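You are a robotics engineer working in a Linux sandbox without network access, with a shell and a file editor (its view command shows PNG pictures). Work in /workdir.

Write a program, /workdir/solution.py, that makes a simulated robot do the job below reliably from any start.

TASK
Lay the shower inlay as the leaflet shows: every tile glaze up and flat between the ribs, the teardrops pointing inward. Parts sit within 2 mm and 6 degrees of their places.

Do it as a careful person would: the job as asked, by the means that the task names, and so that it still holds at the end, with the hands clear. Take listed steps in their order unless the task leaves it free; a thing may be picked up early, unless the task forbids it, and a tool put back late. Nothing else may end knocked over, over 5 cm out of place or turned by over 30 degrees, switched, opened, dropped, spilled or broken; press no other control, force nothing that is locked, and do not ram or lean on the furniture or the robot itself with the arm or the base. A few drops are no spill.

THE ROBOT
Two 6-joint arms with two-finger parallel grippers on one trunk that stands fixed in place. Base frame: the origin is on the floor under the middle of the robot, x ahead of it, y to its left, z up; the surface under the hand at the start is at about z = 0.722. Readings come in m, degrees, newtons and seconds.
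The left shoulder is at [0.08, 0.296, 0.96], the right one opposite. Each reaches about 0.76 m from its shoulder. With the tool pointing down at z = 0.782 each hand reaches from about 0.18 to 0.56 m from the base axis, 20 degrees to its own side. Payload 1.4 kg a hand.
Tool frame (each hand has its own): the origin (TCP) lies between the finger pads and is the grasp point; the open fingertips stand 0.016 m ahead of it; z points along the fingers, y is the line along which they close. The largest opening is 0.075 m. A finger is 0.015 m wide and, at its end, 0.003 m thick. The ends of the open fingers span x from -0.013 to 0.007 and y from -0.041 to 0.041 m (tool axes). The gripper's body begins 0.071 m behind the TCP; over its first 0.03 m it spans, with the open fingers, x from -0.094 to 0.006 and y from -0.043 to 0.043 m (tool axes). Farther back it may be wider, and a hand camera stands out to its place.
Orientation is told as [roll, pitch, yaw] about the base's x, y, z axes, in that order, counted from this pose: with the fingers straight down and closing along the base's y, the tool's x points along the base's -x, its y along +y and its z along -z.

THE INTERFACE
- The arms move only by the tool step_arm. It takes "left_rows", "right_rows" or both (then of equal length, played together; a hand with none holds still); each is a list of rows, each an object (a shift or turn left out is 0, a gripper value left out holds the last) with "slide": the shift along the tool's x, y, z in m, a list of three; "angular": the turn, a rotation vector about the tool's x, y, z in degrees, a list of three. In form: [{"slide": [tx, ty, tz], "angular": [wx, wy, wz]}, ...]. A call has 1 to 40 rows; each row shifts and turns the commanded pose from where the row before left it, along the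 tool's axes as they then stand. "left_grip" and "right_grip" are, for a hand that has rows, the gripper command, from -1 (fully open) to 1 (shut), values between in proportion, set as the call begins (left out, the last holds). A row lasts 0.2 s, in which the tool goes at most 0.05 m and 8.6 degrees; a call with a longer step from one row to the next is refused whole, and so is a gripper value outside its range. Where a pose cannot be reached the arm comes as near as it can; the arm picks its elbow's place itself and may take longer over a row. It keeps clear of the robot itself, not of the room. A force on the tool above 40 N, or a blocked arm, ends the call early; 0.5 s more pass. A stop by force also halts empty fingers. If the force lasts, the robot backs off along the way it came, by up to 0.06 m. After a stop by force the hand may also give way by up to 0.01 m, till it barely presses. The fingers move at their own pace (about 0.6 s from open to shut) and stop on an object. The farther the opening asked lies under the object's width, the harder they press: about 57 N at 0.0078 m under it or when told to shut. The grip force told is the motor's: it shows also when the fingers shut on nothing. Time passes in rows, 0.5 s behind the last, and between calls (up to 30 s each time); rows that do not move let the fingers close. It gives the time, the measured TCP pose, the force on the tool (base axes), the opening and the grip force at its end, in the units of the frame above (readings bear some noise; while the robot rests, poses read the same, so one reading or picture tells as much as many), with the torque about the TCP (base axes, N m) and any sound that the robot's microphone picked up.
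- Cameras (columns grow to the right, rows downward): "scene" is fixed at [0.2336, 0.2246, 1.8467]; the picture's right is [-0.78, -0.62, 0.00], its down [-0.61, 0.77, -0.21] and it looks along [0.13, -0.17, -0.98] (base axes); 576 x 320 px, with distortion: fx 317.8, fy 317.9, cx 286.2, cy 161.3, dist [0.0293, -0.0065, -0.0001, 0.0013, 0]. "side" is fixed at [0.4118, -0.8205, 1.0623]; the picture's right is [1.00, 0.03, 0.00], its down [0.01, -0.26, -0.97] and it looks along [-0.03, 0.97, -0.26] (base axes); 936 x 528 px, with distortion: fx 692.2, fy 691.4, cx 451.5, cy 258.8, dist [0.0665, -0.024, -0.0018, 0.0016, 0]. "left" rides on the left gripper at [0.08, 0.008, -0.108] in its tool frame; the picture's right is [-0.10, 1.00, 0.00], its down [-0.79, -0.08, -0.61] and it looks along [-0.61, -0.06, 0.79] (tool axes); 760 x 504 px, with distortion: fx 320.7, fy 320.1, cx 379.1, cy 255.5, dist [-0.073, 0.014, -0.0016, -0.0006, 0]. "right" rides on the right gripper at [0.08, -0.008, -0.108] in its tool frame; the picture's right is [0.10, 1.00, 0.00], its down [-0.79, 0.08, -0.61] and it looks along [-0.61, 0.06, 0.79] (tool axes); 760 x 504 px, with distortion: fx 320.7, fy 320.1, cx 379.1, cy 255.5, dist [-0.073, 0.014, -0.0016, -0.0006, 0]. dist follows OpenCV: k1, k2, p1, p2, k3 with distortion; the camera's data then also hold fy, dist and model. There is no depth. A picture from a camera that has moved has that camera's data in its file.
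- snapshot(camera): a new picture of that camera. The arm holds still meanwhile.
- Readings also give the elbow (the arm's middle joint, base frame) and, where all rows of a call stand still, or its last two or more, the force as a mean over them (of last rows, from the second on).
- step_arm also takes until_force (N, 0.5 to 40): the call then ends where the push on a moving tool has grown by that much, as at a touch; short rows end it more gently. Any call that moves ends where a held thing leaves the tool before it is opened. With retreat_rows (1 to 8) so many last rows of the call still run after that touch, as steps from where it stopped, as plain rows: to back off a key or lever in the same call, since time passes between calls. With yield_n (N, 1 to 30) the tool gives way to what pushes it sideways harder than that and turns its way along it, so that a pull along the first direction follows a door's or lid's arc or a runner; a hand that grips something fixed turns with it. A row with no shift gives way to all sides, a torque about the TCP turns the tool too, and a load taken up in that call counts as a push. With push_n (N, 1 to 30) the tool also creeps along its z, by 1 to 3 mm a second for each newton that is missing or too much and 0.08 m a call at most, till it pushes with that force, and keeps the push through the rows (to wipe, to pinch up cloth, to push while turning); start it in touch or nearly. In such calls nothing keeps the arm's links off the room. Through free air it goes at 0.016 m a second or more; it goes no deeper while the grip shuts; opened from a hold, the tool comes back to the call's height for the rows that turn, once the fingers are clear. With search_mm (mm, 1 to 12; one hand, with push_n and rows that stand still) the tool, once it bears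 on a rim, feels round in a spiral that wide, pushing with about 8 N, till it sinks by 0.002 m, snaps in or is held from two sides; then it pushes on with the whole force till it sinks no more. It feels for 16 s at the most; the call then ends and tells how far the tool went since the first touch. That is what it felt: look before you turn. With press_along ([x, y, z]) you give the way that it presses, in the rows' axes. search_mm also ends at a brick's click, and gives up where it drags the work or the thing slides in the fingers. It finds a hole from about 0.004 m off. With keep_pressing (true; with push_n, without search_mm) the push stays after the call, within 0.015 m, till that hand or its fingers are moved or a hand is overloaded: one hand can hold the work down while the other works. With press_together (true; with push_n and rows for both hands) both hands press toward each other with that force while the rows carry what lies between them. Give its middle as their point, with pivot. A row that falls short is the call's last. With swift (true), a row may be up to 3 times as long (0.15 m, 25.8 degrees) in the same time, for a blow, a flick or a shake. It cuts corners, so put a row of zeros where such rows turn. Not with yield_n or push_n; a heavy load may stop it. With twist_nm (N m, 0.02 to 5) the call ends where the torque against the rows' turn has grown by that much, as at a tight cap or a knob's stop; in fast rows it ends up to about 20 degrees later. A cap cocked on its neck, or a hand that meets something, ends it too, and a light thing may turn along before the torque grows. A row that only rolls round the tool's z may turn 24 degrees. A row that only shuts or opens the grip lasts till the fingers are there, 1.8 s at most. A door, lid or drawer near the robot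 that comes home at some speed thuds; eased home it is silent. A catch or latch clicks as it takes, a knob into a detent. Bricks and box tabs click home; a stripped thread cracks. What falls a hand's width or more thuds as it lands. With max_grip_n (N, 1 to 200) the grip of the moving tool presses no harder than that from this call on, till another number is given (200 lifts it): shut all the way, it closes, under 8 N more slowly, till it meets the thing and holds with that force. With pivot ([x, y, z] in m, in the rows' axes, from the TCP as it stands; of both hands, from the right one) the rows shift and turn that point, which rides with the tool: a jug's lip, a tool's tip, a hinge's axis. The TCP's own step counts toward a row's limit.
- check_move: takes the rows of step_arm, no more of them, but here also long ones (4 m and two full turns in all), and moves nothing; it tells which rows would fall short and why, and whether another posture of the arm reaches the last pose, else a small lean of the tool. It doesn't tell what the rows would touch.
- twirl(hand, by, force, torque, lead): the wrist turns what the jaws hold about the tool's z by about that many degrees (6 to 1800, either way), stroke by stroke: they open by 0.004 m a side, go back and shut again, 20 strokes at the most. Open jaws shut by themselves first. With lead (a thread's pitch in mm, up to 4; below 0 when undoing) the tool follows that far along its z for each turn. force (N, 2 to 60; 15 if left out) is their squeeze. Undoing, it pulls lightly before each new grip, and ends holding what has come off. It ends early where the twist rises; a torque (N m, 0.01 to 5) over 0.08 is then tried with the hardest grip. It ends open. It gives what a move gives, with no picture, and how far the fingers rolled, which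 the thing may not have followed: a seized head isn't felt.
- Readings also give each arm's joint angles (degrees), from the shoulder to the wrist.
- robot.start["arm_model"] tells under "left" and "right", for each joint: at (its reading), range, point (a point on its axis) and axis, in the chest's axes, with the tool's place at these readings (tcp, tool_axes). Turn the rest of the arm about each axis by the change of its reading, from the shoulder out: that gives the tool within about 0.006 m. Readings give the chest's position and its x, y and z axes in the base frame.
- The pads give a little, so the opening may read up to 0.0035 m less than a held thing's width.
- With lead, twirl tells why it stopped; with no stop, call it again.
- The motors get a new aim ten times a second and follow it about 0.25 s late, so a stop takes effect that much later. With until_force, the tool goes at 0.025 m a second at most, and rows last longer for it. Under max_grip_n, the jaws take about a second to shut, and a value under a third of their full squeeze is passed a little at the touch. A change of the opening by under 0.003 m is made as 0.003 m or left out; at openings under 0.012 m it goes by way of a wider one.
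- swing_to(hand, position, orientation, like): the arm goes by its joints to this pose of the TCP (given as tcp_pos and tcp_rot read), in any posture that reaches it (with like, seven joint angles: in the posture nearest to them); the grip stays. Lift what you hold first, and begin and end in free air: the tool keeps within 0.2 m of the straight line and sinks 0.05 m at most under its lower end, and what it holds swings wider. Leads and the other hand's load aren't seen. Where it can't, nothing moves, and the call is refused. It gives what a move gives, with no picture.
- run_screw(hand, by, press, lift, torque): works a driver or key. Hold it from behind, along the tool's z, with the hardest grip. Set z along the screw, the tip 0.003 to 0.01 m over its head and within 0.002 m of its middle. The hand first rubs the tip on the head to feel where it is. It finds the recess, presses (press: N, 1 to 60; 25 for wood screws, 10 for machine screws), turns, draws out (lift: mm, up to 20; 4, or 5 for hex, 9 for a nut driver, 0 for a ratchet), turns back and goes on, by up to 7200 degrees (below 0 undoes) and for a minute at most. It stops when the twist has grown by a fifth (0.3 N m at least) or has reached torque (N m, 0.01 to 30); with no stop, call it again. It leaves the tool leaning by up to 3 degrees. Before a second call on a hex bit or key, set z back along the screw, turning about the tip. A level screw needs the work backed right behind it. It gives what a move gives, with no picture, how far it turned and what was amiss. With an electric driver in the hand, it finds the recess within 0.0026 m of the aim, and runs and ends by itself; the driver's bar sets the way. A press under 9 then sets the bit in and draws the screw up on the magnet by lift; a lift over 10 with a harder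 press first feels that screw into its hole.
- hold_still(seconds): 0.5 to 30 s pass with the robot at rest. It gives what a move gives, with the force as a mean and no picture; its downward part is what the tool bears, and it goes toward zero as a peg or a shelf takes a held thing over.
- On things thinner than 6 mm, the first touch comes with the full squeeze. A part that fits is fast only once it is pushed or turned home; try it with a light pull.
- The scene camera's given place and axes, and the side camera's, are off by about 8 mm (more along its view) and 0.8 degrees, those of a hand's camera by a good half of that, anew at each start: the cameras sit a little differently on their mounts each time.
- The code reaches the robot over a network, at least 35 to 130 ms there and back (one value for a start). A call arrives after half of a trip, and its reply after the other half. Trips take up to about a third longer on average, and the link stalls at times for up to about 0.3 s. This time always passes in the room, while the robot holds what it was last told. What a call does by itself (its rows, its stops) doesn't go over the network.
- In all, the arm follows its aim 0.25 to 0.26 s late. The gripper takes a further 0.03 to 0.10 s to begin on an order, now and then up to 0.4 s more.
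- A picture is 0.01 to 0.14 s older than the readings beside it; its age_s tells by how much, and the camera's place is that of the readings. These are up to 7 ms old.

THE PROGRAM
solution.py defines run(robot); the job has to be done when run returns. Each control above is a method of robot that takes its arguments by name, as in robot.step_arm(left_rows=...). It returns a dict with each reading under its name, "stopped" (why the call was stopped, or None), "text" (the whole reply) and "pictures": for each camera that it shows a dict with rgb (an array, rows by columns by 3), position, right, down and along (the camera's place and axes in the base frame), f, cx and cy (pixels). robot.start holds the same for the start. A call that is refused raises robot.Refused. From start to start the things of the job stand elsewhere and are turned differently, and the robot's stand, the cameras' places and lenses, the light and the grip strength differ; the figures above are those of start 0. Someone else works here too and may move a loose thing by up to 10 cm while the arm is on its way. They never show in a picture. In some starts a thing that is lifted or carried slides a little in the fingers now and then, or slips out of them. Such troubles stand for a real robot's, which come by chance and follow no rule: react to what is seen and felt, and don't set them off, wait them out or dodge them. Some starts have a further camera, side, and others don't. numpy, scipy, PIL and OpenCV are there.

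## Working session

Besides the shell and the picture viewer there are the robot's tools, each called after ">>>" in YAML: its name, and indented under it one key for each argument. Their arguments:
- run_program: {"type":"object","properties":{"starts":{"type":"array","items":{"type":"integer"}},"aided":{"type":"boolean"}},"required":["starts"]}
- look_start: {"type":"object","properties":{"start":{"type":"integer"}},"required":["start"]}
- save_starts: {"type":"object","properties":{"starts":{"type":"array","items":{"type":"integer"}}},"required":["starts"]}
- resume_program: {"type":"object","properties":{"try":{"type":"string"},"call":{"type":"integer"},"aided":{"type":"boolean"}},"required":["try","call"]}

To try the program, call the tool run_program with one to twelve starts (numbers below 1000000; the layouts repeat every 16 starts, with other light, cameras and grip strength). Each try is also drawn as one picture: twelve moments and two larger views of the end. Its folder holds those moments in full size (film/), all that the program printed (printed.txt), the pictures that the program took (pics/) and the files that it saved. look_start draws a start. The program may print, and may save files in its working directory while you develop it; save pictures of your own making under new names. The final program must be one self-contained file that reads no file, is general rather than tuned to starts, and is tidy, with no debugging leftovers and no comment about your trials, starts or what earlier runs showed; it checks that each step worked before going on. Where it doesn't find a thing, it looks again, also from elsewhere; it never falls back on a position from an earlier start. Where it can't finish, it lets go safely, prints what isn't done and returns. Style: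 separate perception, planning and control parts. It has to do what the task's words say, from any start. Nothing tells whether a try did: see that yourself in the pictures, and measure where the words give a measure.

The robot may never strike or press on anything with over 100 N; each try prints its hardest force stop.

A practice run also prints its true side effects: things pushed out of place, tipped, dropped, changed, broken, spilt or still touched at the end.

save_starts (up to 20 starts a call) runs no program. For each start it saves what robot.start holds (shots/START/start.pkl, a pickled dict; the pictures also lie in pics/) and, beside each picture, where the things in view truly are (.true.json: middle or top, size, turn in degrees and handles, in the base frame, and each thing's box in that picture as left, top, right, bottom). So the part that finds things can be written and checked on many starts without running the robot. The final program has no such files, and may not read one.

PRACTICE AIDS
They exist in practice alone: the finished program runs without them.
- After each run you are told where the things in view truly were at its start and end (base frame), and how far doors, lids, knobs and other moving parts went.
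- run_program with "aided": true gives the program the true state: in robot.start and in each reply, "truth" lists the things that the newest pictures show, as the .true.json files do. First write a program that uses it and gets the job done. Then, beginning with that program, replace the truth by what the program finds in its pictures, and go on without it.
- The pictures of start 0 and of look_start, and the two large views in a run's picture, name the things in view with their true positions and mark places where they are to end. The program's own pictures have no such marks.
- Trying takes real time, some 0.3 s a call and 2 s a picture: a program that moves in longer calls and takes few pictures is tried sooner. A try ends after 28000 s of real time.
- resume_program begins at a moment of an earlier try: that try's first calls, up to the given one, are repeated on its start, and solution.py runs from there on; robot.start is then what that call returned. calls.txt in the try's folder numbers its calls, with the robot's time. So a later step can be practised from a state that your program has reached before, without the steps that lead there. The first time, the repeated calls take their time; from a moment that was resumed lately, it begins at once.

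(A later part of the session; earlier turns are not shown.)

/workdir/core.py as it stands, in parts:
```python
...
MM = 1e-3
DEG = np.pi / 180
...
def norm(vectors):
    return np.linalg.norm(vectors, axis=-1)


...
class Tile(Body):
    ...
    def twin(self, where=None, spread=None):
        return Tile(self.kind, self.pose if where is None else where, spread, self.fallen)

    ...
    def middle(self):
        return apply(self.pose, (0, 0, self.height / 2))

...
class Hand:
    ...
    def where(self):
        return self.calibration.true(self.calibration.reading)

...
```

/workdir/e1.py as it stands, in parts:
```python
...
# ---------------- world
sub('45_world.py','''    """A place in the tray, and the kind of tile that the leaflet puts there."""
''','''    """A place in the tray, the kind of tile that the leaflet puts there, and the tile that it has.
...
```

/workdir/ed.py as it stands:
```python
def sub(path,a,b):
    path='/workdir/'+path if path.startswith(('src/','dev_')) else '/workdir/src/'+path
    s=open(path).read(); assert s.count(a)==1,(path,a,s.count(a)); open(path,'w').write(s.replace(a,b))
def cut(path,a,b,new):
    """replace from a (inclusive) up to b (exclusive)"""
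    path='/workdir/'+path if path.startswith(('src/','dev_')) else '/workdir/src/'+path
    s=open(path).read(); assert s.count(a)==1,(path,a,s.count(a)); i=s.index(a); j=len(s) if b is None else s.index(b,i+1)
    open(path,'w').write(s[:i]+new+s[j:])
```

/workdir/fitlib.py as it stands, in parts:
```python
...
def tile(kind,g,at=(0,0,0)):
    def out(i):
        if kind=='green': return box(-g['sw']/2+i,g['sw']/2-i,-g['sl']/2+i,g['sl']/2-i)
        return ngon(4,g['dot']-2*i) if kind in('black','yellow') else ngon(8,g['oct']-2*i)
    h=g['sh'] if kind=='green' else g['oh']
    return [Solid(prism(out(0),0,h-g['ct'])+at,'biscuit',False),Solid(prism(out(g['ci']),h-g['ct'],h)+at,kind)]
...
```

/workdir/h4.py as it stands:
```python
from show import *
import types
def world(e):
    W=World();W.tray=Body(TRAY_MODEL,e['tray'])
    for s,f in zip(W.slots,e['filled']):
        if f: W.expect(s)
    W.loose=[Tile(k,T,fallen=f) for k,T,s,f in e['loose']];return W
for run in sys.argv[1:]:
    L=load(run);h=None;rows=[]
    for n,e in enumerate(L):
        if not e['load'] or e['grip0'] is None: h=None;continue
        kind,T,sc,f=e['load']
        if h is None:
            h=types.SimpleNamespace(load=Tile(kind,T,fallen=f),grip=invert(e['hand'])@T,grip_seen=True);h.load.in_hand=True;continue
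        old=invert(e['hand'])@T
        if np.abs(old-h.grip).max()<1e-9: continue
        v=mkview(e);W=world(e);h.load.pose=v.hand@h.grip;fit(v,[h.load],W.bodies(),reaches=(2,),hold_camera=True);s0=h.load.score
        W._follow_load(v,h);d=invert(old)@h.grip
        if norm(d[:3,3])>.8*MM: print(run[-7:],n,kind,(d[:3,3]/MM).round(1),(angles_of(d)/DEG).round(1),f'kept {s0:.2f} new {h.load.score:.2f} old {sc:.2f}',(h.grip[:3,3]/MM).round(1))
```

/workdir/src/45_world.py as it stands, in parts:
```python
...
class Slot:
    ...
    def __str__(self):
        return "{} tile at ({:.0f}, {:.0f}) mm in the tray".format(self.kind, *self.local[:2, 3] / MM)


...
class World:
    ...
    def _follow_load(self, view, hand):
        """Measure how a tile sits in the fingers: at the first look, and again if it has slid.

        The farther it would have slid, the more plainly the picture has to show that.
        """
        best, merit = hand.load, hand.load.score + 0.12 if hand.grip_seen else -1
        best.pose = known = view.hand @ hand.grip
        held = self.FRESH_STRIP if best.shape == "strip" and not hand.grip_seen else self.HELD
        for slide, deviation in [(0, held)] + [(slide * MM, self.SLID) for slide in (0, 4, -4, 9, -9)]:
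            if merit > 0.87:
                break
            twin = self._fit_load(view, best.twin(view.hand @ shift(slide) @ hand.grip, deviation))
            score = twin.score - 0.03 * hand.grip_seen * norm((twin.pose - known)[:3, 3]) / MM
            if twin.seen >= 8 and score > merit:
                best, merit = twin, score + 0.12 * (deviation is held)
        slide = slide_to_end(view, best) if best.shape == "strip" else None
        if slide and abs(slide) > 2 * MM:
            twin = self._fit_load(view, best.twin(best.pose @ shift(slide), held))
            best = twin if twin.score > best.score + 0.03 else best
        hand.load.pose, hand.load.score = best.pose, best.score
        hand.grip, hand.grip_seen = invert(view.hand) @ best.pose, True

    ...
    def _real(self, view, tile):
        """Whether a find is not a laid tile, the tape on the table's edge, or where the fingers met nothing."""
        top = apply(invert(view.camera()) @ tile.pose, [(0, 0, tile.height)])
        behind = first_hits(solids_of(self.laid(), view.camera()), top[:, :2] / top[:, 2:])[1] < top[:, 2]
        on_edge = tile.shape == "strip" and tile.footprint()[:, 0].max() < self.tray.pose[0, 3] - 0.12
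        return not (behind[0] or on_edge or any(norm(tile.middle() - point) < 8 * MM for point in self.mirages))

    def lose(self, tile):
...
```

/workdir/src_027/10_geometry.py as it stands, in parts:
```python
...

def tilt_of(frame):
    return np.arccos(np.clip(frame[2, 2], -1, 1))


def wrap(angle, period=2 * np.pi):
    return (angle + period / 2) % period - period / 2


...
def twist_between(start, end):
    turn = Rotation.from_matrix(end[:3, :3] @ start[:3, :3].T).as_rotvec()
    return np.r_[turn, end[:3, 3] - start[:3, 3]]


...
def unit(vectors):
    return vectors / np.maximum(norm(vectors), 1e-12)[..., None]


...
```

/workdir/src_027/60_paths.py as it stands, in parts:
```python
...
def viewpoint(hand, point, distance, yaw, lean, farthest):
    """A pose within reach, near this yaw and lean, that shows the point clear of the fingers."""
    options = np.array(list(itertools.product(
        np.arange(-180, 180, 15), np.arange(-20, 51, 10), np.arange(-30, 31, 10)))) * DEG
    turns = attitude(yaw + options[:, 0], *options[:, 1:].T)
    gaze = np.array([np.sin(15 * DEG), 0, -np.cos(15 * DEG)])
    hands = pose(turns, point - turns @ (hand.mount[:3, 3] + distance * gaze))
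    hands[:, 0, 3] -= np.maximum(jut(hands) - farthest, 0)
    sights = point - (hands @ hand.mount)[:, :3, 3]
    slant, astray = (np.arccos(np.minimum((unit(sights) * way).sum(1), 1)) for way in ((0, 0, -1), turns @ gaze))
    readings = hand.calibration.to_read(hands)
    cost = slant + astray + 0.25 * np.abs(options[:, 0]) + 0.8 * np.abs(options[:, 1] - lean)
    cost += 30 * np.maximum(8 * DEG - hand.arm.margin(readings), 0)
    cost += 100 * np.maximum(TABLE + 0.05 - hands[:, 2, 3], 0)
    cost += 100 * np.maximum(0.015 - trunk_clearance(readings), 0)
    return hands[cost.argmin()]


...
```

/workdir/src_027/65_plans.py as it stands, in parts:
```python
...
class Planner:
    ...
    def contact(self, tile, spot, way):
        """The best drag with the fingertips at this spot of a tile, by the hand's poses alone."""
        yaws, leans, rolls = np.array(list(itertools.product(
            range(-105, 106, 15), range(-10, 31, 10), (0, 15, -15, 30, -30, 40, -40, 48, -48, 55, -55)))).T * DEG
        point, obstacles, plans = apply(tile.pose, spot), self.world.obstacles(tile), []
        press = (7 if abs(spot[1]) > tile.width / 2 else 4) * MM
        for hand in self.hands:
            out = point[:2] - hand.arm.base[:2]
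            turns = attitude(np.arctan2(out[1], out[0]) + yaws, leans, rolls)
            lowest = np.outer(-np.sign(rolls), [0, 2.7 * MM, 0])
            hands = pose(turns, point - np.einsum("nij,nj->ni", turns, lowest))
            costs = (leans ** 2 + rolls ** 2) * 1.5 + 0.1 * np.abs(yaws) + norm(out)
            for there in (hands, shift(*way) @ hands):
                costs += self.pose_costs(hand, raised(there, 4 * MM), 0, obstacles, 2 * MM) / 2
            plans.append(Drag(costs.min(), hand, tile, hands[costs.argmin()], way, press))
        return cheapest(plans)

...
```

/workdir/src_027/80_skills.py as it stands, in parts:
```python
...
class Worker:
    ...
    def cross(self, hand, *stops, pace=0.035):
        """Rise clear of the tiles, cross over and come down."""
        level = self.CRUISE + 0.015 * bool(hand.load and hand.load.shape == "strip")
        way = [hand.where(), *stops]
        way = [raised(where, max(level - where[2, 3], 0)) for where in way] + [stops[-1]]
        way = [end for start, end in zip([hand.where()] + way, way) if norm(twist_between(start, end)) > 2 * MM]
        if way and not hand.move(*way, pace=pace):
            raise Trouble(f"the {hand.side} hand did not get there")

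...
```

```bash
cd /workdir && PYTHONPATH=. python - <<'E'
from ed import *
sub('45_world.py','''            score = twin.score - 0.03 * hand.grip_seen * norm((twin.pose - known)[:3, 3]) / MM
''','''            jump = norm((twin.pose - known)[:3, 3]) / MM * hand.grip_seen
            score = twin.score - 0.05 * max(jump - 3.5, 0)
''')
E
python build.py; python h4.py 028_start54 028_start55 | awk '$2==38||$2==41||$2>280' | cut -c1-120 | head -14; grep 'PLAN take green' runs/028_*/log.txt | sed 's/runs.028_//; s/.log.txt:PLAN take green//; s/tile at//; s/mm in the tray//; s/  */ /g' | cut -c1-150
```

```text
start54 282 black [ 7.4 -0.   5.9] [ 0.   7.3 -0. ] kept 0.57 new 0.57 old 0.80 [-3.5  0.  -6.3]
start54 283 black [8.  0.1 6.4] [ 0.1  7.3 -0.1] kept 0.54 new 0.54 old 0.91 [-3.5  0.  -6.3]
start54 284 black [9.7 0.2 7.8] [ 0.1  7.6 -0.1] kept 0.50 new 0.50 old 0.74 [-3.5  0.  -6.3]
start54 285 black [10.   0.2  8.1] [ 0.1  7.7 -0.1] kept 0.43 new 0.43 old 0.86 [-3.5  0.  -6.3]
start54 286 black [14.   0.2  8.8] [ 0.1  5.7 -0.1] kept 0.10 new 0.71 old 0.88 [-0.2  0.  -6. ]
start54 288 black [8.4 0.2 7.1] [ 0.1  5.7 -0.1] kept 0.50 new 0.50 old 0.80 [-4.3 -0.  -6.6]
start54 290 black [-1.1  0.2 -0.5] [ 0.1  3.2 -0.1] kept 0.62 new 0.77 old 1.00 [-3.9 -0.  -6.6]
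start54 292 black [-6.4  0.1 -4.7] [ 0.1  2.2 -0.1] kept 0.50 new 0.50 old 0.78 [-2.  -0.  -6.9]
start54 293 black [1.8 0.2 1.6] [ 0.1  4.  -0.1] kept 0.50 new 0.50 old 0.71 [-2.  -0.  -6.9]
start54 294 black [1.8 0.2 1.6] [ 0.1  4.  -0.1] kept 0.50 new 0.50 old 0.72 [-2.  -0.  -6.9]
start54 295 black [1.8 0.2 1.6] [ 0.1  4.  -0.1] kept 0.46 new 0.46 old 0.66 [-2.  -0.  -6.9]
start54 296 black [1.8 0.2 1.6] [ 0.1  4.  -0.1] kept 0.46 new 0.46 old 0.67 [-2.  -0.  -6.9]
start54 297 black [-6.2  0.1 -4.5] [ 0.1  2.2 -0.1] kept 0.39 new 0.39 old 0.76 [-2.  -0.  -6.9]
start54 298 black [1.8 0.2 1.6] [ 0.1  4.2 -0.1] kept 0.50 new 0.50 old 0.70 [-2.  -0.  -6.9]
start50 left 1.11 [581.66 201.09 722. ] [67.44 -0. 0. ] grasp [180. -5. 8.] [51.3 -0.1 8.5] 27.2 green (94, 0) 0.1s t 121.1
start50 right 4.61 [ 618.9 -190.15 722. ] [-94.45 -0. 0. ] grasp [180. 20. -15.] [76.7 0.5 7.5] 27.2 [ 378.17 -350.1 ] 6.5s t 98.2
start50 right 2.07 [ 601.77 -194.09 722. ] [88.39 -0. 0. ] grasp [ -0. -0. -15.] [-50.6 -0.5 7.5] 27.2 green (-94, 0) 0.1s t 231.3
start51 left 0.63 [527.9 308.84 722. ] [-72.27 -0. 0. ] grasp [-0. -5. 0.] [-51.3 0. 9.5] 27.2 green (-94, 0) 0.1s t 103.6
start51 right 2.51 [ 611.13 -179.27 722. ] [-96.14 -0. 0. ] grasp [180. 5. -15.] [64.3 0.5 7.5] 27.2 green (94, 0) 0.1s t 109.6
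start51 right 2.41 [ 596.36 -252.93 722. ] [-96.21 -0. 0. ] grasp [180. -5. -15.] [51.3 0.5 7.5] 27.2 green (94, 0) 0.1s t 156.6
start52 left 2.53 [660.68 241.64 722. ] [100.94 -0. 0. ] grasp [ 0. -10. -15.] [-52. -0.5 7.5] 27.2 green (94, 0) 0.1s t 95.2
start52 right 3.59 [624.31 1.97 722. ] [47.56 -0. 0. ] grasp [-0. 25. 0.] [-91.1 0. 9.5] 27.2 [ 504.56 -307.26] 8.1s t 108.8
start52 right 0.92 [ 507.78 -304.95 722. ] [45.14 -0. 0. ] grasp [-0. -0. 0.] [-50.6 0. 9.5] 27.2 green (-94, 0) 0.1s t 200.6
start53 left 3.32 [687.81 222.08 722. ] [-60.27 -0. 0. ] grasp [ 0. 10. 15.] [-63.2 0.5 7.5] 27.2 green (-94, 0) 0.1s t 168.3
start53 left 4.87 [723.11 168.85 722. ] [-60.33 -0. 0. ] grasp [-0. 35. 8.] [-89.9 0.1 8.5] 27.2 [553.78 367.97] 5.9s t 179.5
start53 left 0.76 [555.64 364.9 722. ] [-45.08 -0. 0. ] grasp [-0. -5. 0.] [-51.3 0. 9.5] 27.2 green (-94, 0) 0.1s t 211.6
start53 left 1.07 [548.2 365.49 722. ] [136.8 -0.05 -0. ] grasp [180. -5. 0.] [51.3 -0. 9.5] 27.2 green (-94, 0) 0.1s t 239.7
start53 right 6.20 [ 693.34 -303.65 722. ] [63.69 -0. 0. ] grasp [ -0. 20. -15.] [-91.7 -0.5 7.5] 27.2 green (94, 0) 5.1s t 347.4
start54 left 4.81 [699.45 292.77 722. ] [-1.11 -0. 0. ] grasp [-0. 25. 0.] [-76.1 0. 9.5] 27.2 [601.49 455.05] 5.0s t 125.7
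start54 left 2.08 [602.06 453.87 722. ] [44.67 -0. 0. ] grasp [-0. 5. -8.] [-64.3 -0.1 8.5] 27.2 green (-94, 0) 0.1s t 167.6
start54 right 11.30 [ 667.53 -181.37 722. ] [-105.87 -0. 0. ] grasp [180. 35. -8.] [89.9 0.1 8.5] 27.2 green (94, 0) 4.1s t 241.7
start54 left 4.54 [595.67 157.52 739.2 ] [88.76 2.45 0. ] grasp [180. 15. 8.] [62.4 -0.1 8.5] 27.2 green (94, 0) 2.0s t 218.5
start55 left 4.23 [674.09 342.49 722. ] [-53.48 -0. 0. ] grasp [-0. 35. 8.] [-74.9 0.1 8.5] 27.2 [453.3 530.43] 4.7s t 95.9
start55 left 0.87 [454.82 530.91 722. ] [ 0.15 -0. 0. ] grasp [-0. -5. 0.] [-51.3 0. 9.5] 27.2 green (-94, 0) 0.1s t 143.9
start55 left 4.12 [659.34 21.57 722. ] [-54.35 -0. 0. ] grasp [-0. 30. 0.] [-90.5 0. 9.5] 27.2 [453.3 530.43] 6.2s t 184.7
start55 left 4.87 [670.04 114.7 722. ] [-55.44 -0. 0. ] grasp [-0. 30. 0.] [-90.5 0. 9.5] 27.2 [483.3 530.43] 6.7s t 198.1
start55 left 1.24 [486.13 530.09 722. ] [-0.35 -0. 0. ] grasp [-0. -0. 0.] [-50.6 0. 9.5] 27.2 green (94, 0) 0.0s t 232.8
start56 right 5.28 [ 687.89 -103.17 722. ] [-102.3 -0. 0. ] grasp [180. 35. -15.] [89.9 0.5 7.5] 27.2 [ 575.96 -381.96] 4.6s t 150.1
start56 right 0.96 [ 573.93 -384.42 722. ] [44.91 -0. 0. ] grasp [-0. -0. 0.] [-50.6 0. 9.5] 27.2 green (-94, 0) 0.1s t 185.0
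start56 left 3.56 [644.13 193.29 722. ] [-99.15 -0. 0. ] grasp [ 0. 5. 15.] [-64.3 0.5 7.5] 27.2 green (94, 0) 0.0s t 298.6
start57 right 0.56 [ 515.67 -233.08 722. ] [88.79 -0. 0. ] grasp [-0. -5. 0.] [-51.3 0. 9.5] 27.2 green (-94, 0) 0.1s t 148.9
start57 left 1.04 [540.34 305.14 722. ] [72.16 -0. 0. ] grasp [180. -5. 0.] [51.3 -0. 9.5] 27.2 green (94, 0) 0.1s t 113.1
start58 right 1.10 [ 595.31 -169.95 722. ] [103.21 -0. 0. ] grasp [ 0. -5. -8.] [-51.3 -0.1 8.5] 27.2 green (-94, 0) 0.1s t 82.8
start58 left 1.39 [544.69 520.7 722. ] [15.02 -0. 0. ] grasp [-0. 5. 0.] [-49.3 0. 9.5] 27.2 green (94, 0) 0.1s t 102.4
start59 right 5.65 [ 681.26 -257.92 722. ] [72.23 -0. 0. ] grasp [ -0. 20. -15.] [-76.7 -0.5 7.5] 27.2 green (94, 0) 4.2s t 119.9
start59 left 4.15 [714.43 280.76 722. ] [47.84 -0. 0. ] grasp [-0. 35. -8.] [-74.9 -0.1 8.5] 27.2 [530.94 383.95] 5.1s t 107.5
start59 left 0.77 [530.48 384.41 722. ] [89.62 -0. 0. ] grasp [180. -5. 0.] [51.3 -0. 9.5] 27.2 green (-94, 0) 0.1s t 206.3
start60 right 0.60 [487.04 -81.68 722. ] [-87.79 -0. 0. ] grasp [180. -5. 0.] [51.3 -0. 9.5] 27.2 green (94, 0) 0.2s t 247.9
start60 left 0.63 [530.05 165.91 722. ] [99.26 -0. 0. ] grasp [180. -5. 0.] [51.3 -0. 9.5] 27.2 green (-94, 0) 0.1s t 237.0
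start61 right 2.93 [ 634.35 -166.9 722. ] [82.51 -0. 0. ] grasp [ -0. 5. -15.] [-79.3 -0.5 7.5] 27.2 green (-94, 0) 0.1s t 243.3
start61 left 8.42 [618.58 228.09 722. ] [-87.22 -0. 0. ] grasp [-0. 15. 15.] [-77.4 0.5 7.5] 27.2 green (94, 0) 5.1s t 317.8
```

```bash
cd /workdir && awk 'length>110{print FILENAME":"FNR": "length}' src/*.py; python -m pyflakes core.py 2>&1 | head; python - <<'E'
import re,ast
s=open('/workdir/core.py').read();t=ast.parse(s)
names=[n.name for n in ast.walk(t) if isinstance(n,(ast.FunctionDef,ast.ClassDef))]+[x.id for n in t.body if isinstance(n,ast.Assign) for tt in n.targets for x in ast.walk(tt) if isinstance(x,ast.Name)]
for n in sorted(set(names)):
    if len(re.findall(r'\b'+n+r'\b',s))<2: print('unused',n)
E
grep -n 'bright' src/*.py
```

```text
src/45_world.py:300: 112
src/45_world.py:304: 112
src/60_paths.py:51: 113
src/65_plans.py:346: 113
src/80_skills.py:33: 112
python3.13: No module named pyflakes
unused __str__
unused tilt_of
src/40_detect.py:81:    for shape, bright in (("octagon", 0), ("dot", 1)):
```

```bash
cd /workdir && PYTHONPATH=. python - <<'E'
from ed import *
cut('10_geometry.py','def tilt_of(frame):','def wrap(','')
sub('40_detect.py','for shape, bright in (("octagon", 0), ("dot", 1)):','for shape in ("octagon", "dot"):')
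sub('45_world.py','''"""Whether a find is not a laid tile, the tape on the table's edge, or where the fingers met nothing."""''','''"""Whether a find is not a laid tile, the tape on the table's edge or a spot found empty before."""''')
sub('45_world.py','''        return not (behind[0] or on_edge or any(norm(tile.middle() - point) < 8 * MM for point in self.mirages))
''','''        mirage = any(norm(tile.middle() - point) < 8 * MM for point in self.mirages)
        return not (behind[0] or on_edge or mirage)
''')
sub('60_paths.py','''    sights = point - (hands @ hand.mount)[:, :3, 3]
    slant, astray = (np.arccos(np.minimum((unit(sights) * way).sum(1), 1)) for way in ((0, 0, -1), turns @ gaze))
''','''    sights = unit(point - (hands @ hand.mount)[:, :3, 3])
    slant, astray = (np.arccos(np.minimum((sights * way).sum(1), 1)) for way in ((0, 0, -1), turns @ gaze))
''')
sub('65_plans.py','''        yaws, leans, rolls = np.array(list(itertools.product(
            range(-105, 106, 15), range(-10, 31, 10), (0, 15, -15, 30, -30, 40, -40, 48, -48, 55, -55)))).T * DEG
''','''        options = range(-105, 106, 15), range(-10, 31, 10), (0, 15, -15, 30, -30, 40, -40, 48, -48, 55, -55)
        yaws, leans, rolls = np.array(list(itertools.product(*options))).T * DEG
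''')
sub('80_skills.py','''        way = [end for start, end in zip([hand.where()] + way, way) if norm(twist_between(start, end)) > 2 * MM]
''','''        legs = zip([hand.where()] + way, way)
        way = [end for start, end in legs if norm(twist_between(start, end)) > 2 * MM]
''')
E
python build.py dev_common.py; cp -r src src_029; cat src/30_vision.py | sed -n 1,330p | grep -n '#\|"""' | cut -c1-150 | head -50; grep -n '#\|"""' src/50_kinematics.py | cut -c1-150
```

```text
True 2708 lines
1:# ======================================================================================
2:# Perception: pictures and edge fits
3:# ======================================================================================
21:    """Logarithms of red over green, of blue over green and of green."""
39:    """A hand camera's picture, with the hand's pose and how uncertain that pose is."""
58:        """Pixels of points given in the camera's frame."""
75:        """The tints, less the wood's, at a list of points, and which of these points show."""
94:    """For rays (x, y, 1) from the camera: the index of the nearest solid, or -1, and its depth."""
130:    """The points at which the fitted bodies should show an edge in a view."""
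170:        """Carry each point or direction by the frame of the body that it belongs to."""
176:    """How far along each normal a step of the given colour contrast lies, and how clear it is."""
194:    """Search for a model's edges. A glaze may shine, and what lies beside it may be in shadow."""
216:    """Move the hand and the bodies, each within its spread, till their edges meet the picture's.
221:    """
283:    """Points along both fingers' outlines, and the outlines' directions there."""
294:    """The camera's pose on the hand, from the fingers' outlines at several openings."""
1:# ======================================================================================
2:# Planning: the arm's kinematics and its errors
3:# ======================================================================================
10:    """Closed-form kinematics of one arm, for the hand's poses as the robot reads them."""
26:        """The arm's heading, and in its plane the hand's turn, its pitch and the forearm's end."""
36:        """By how far a pose lies beyond the straight arm."""
40:        """Heading, shoulder, elbow, and the wrist's pitch, sway and roll."""
60:        """The poses that come of keeping every joint this far from its limits, and the elbow bent."""
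68:        """How far the tightest joint is from its limit; below zero the pose is out of reach."""
73:        """How each error of the arm twists the hand, and each error's usual size.
77:        """
121:    """A Kalman filter that learns where the hand truly is for a pose that the robot reads."""
150:        """The poses to ask for so that the hand truly comes to these."""
160:        """Take in a view's fitted pose, whose fit began from this filter's forecast."""
```

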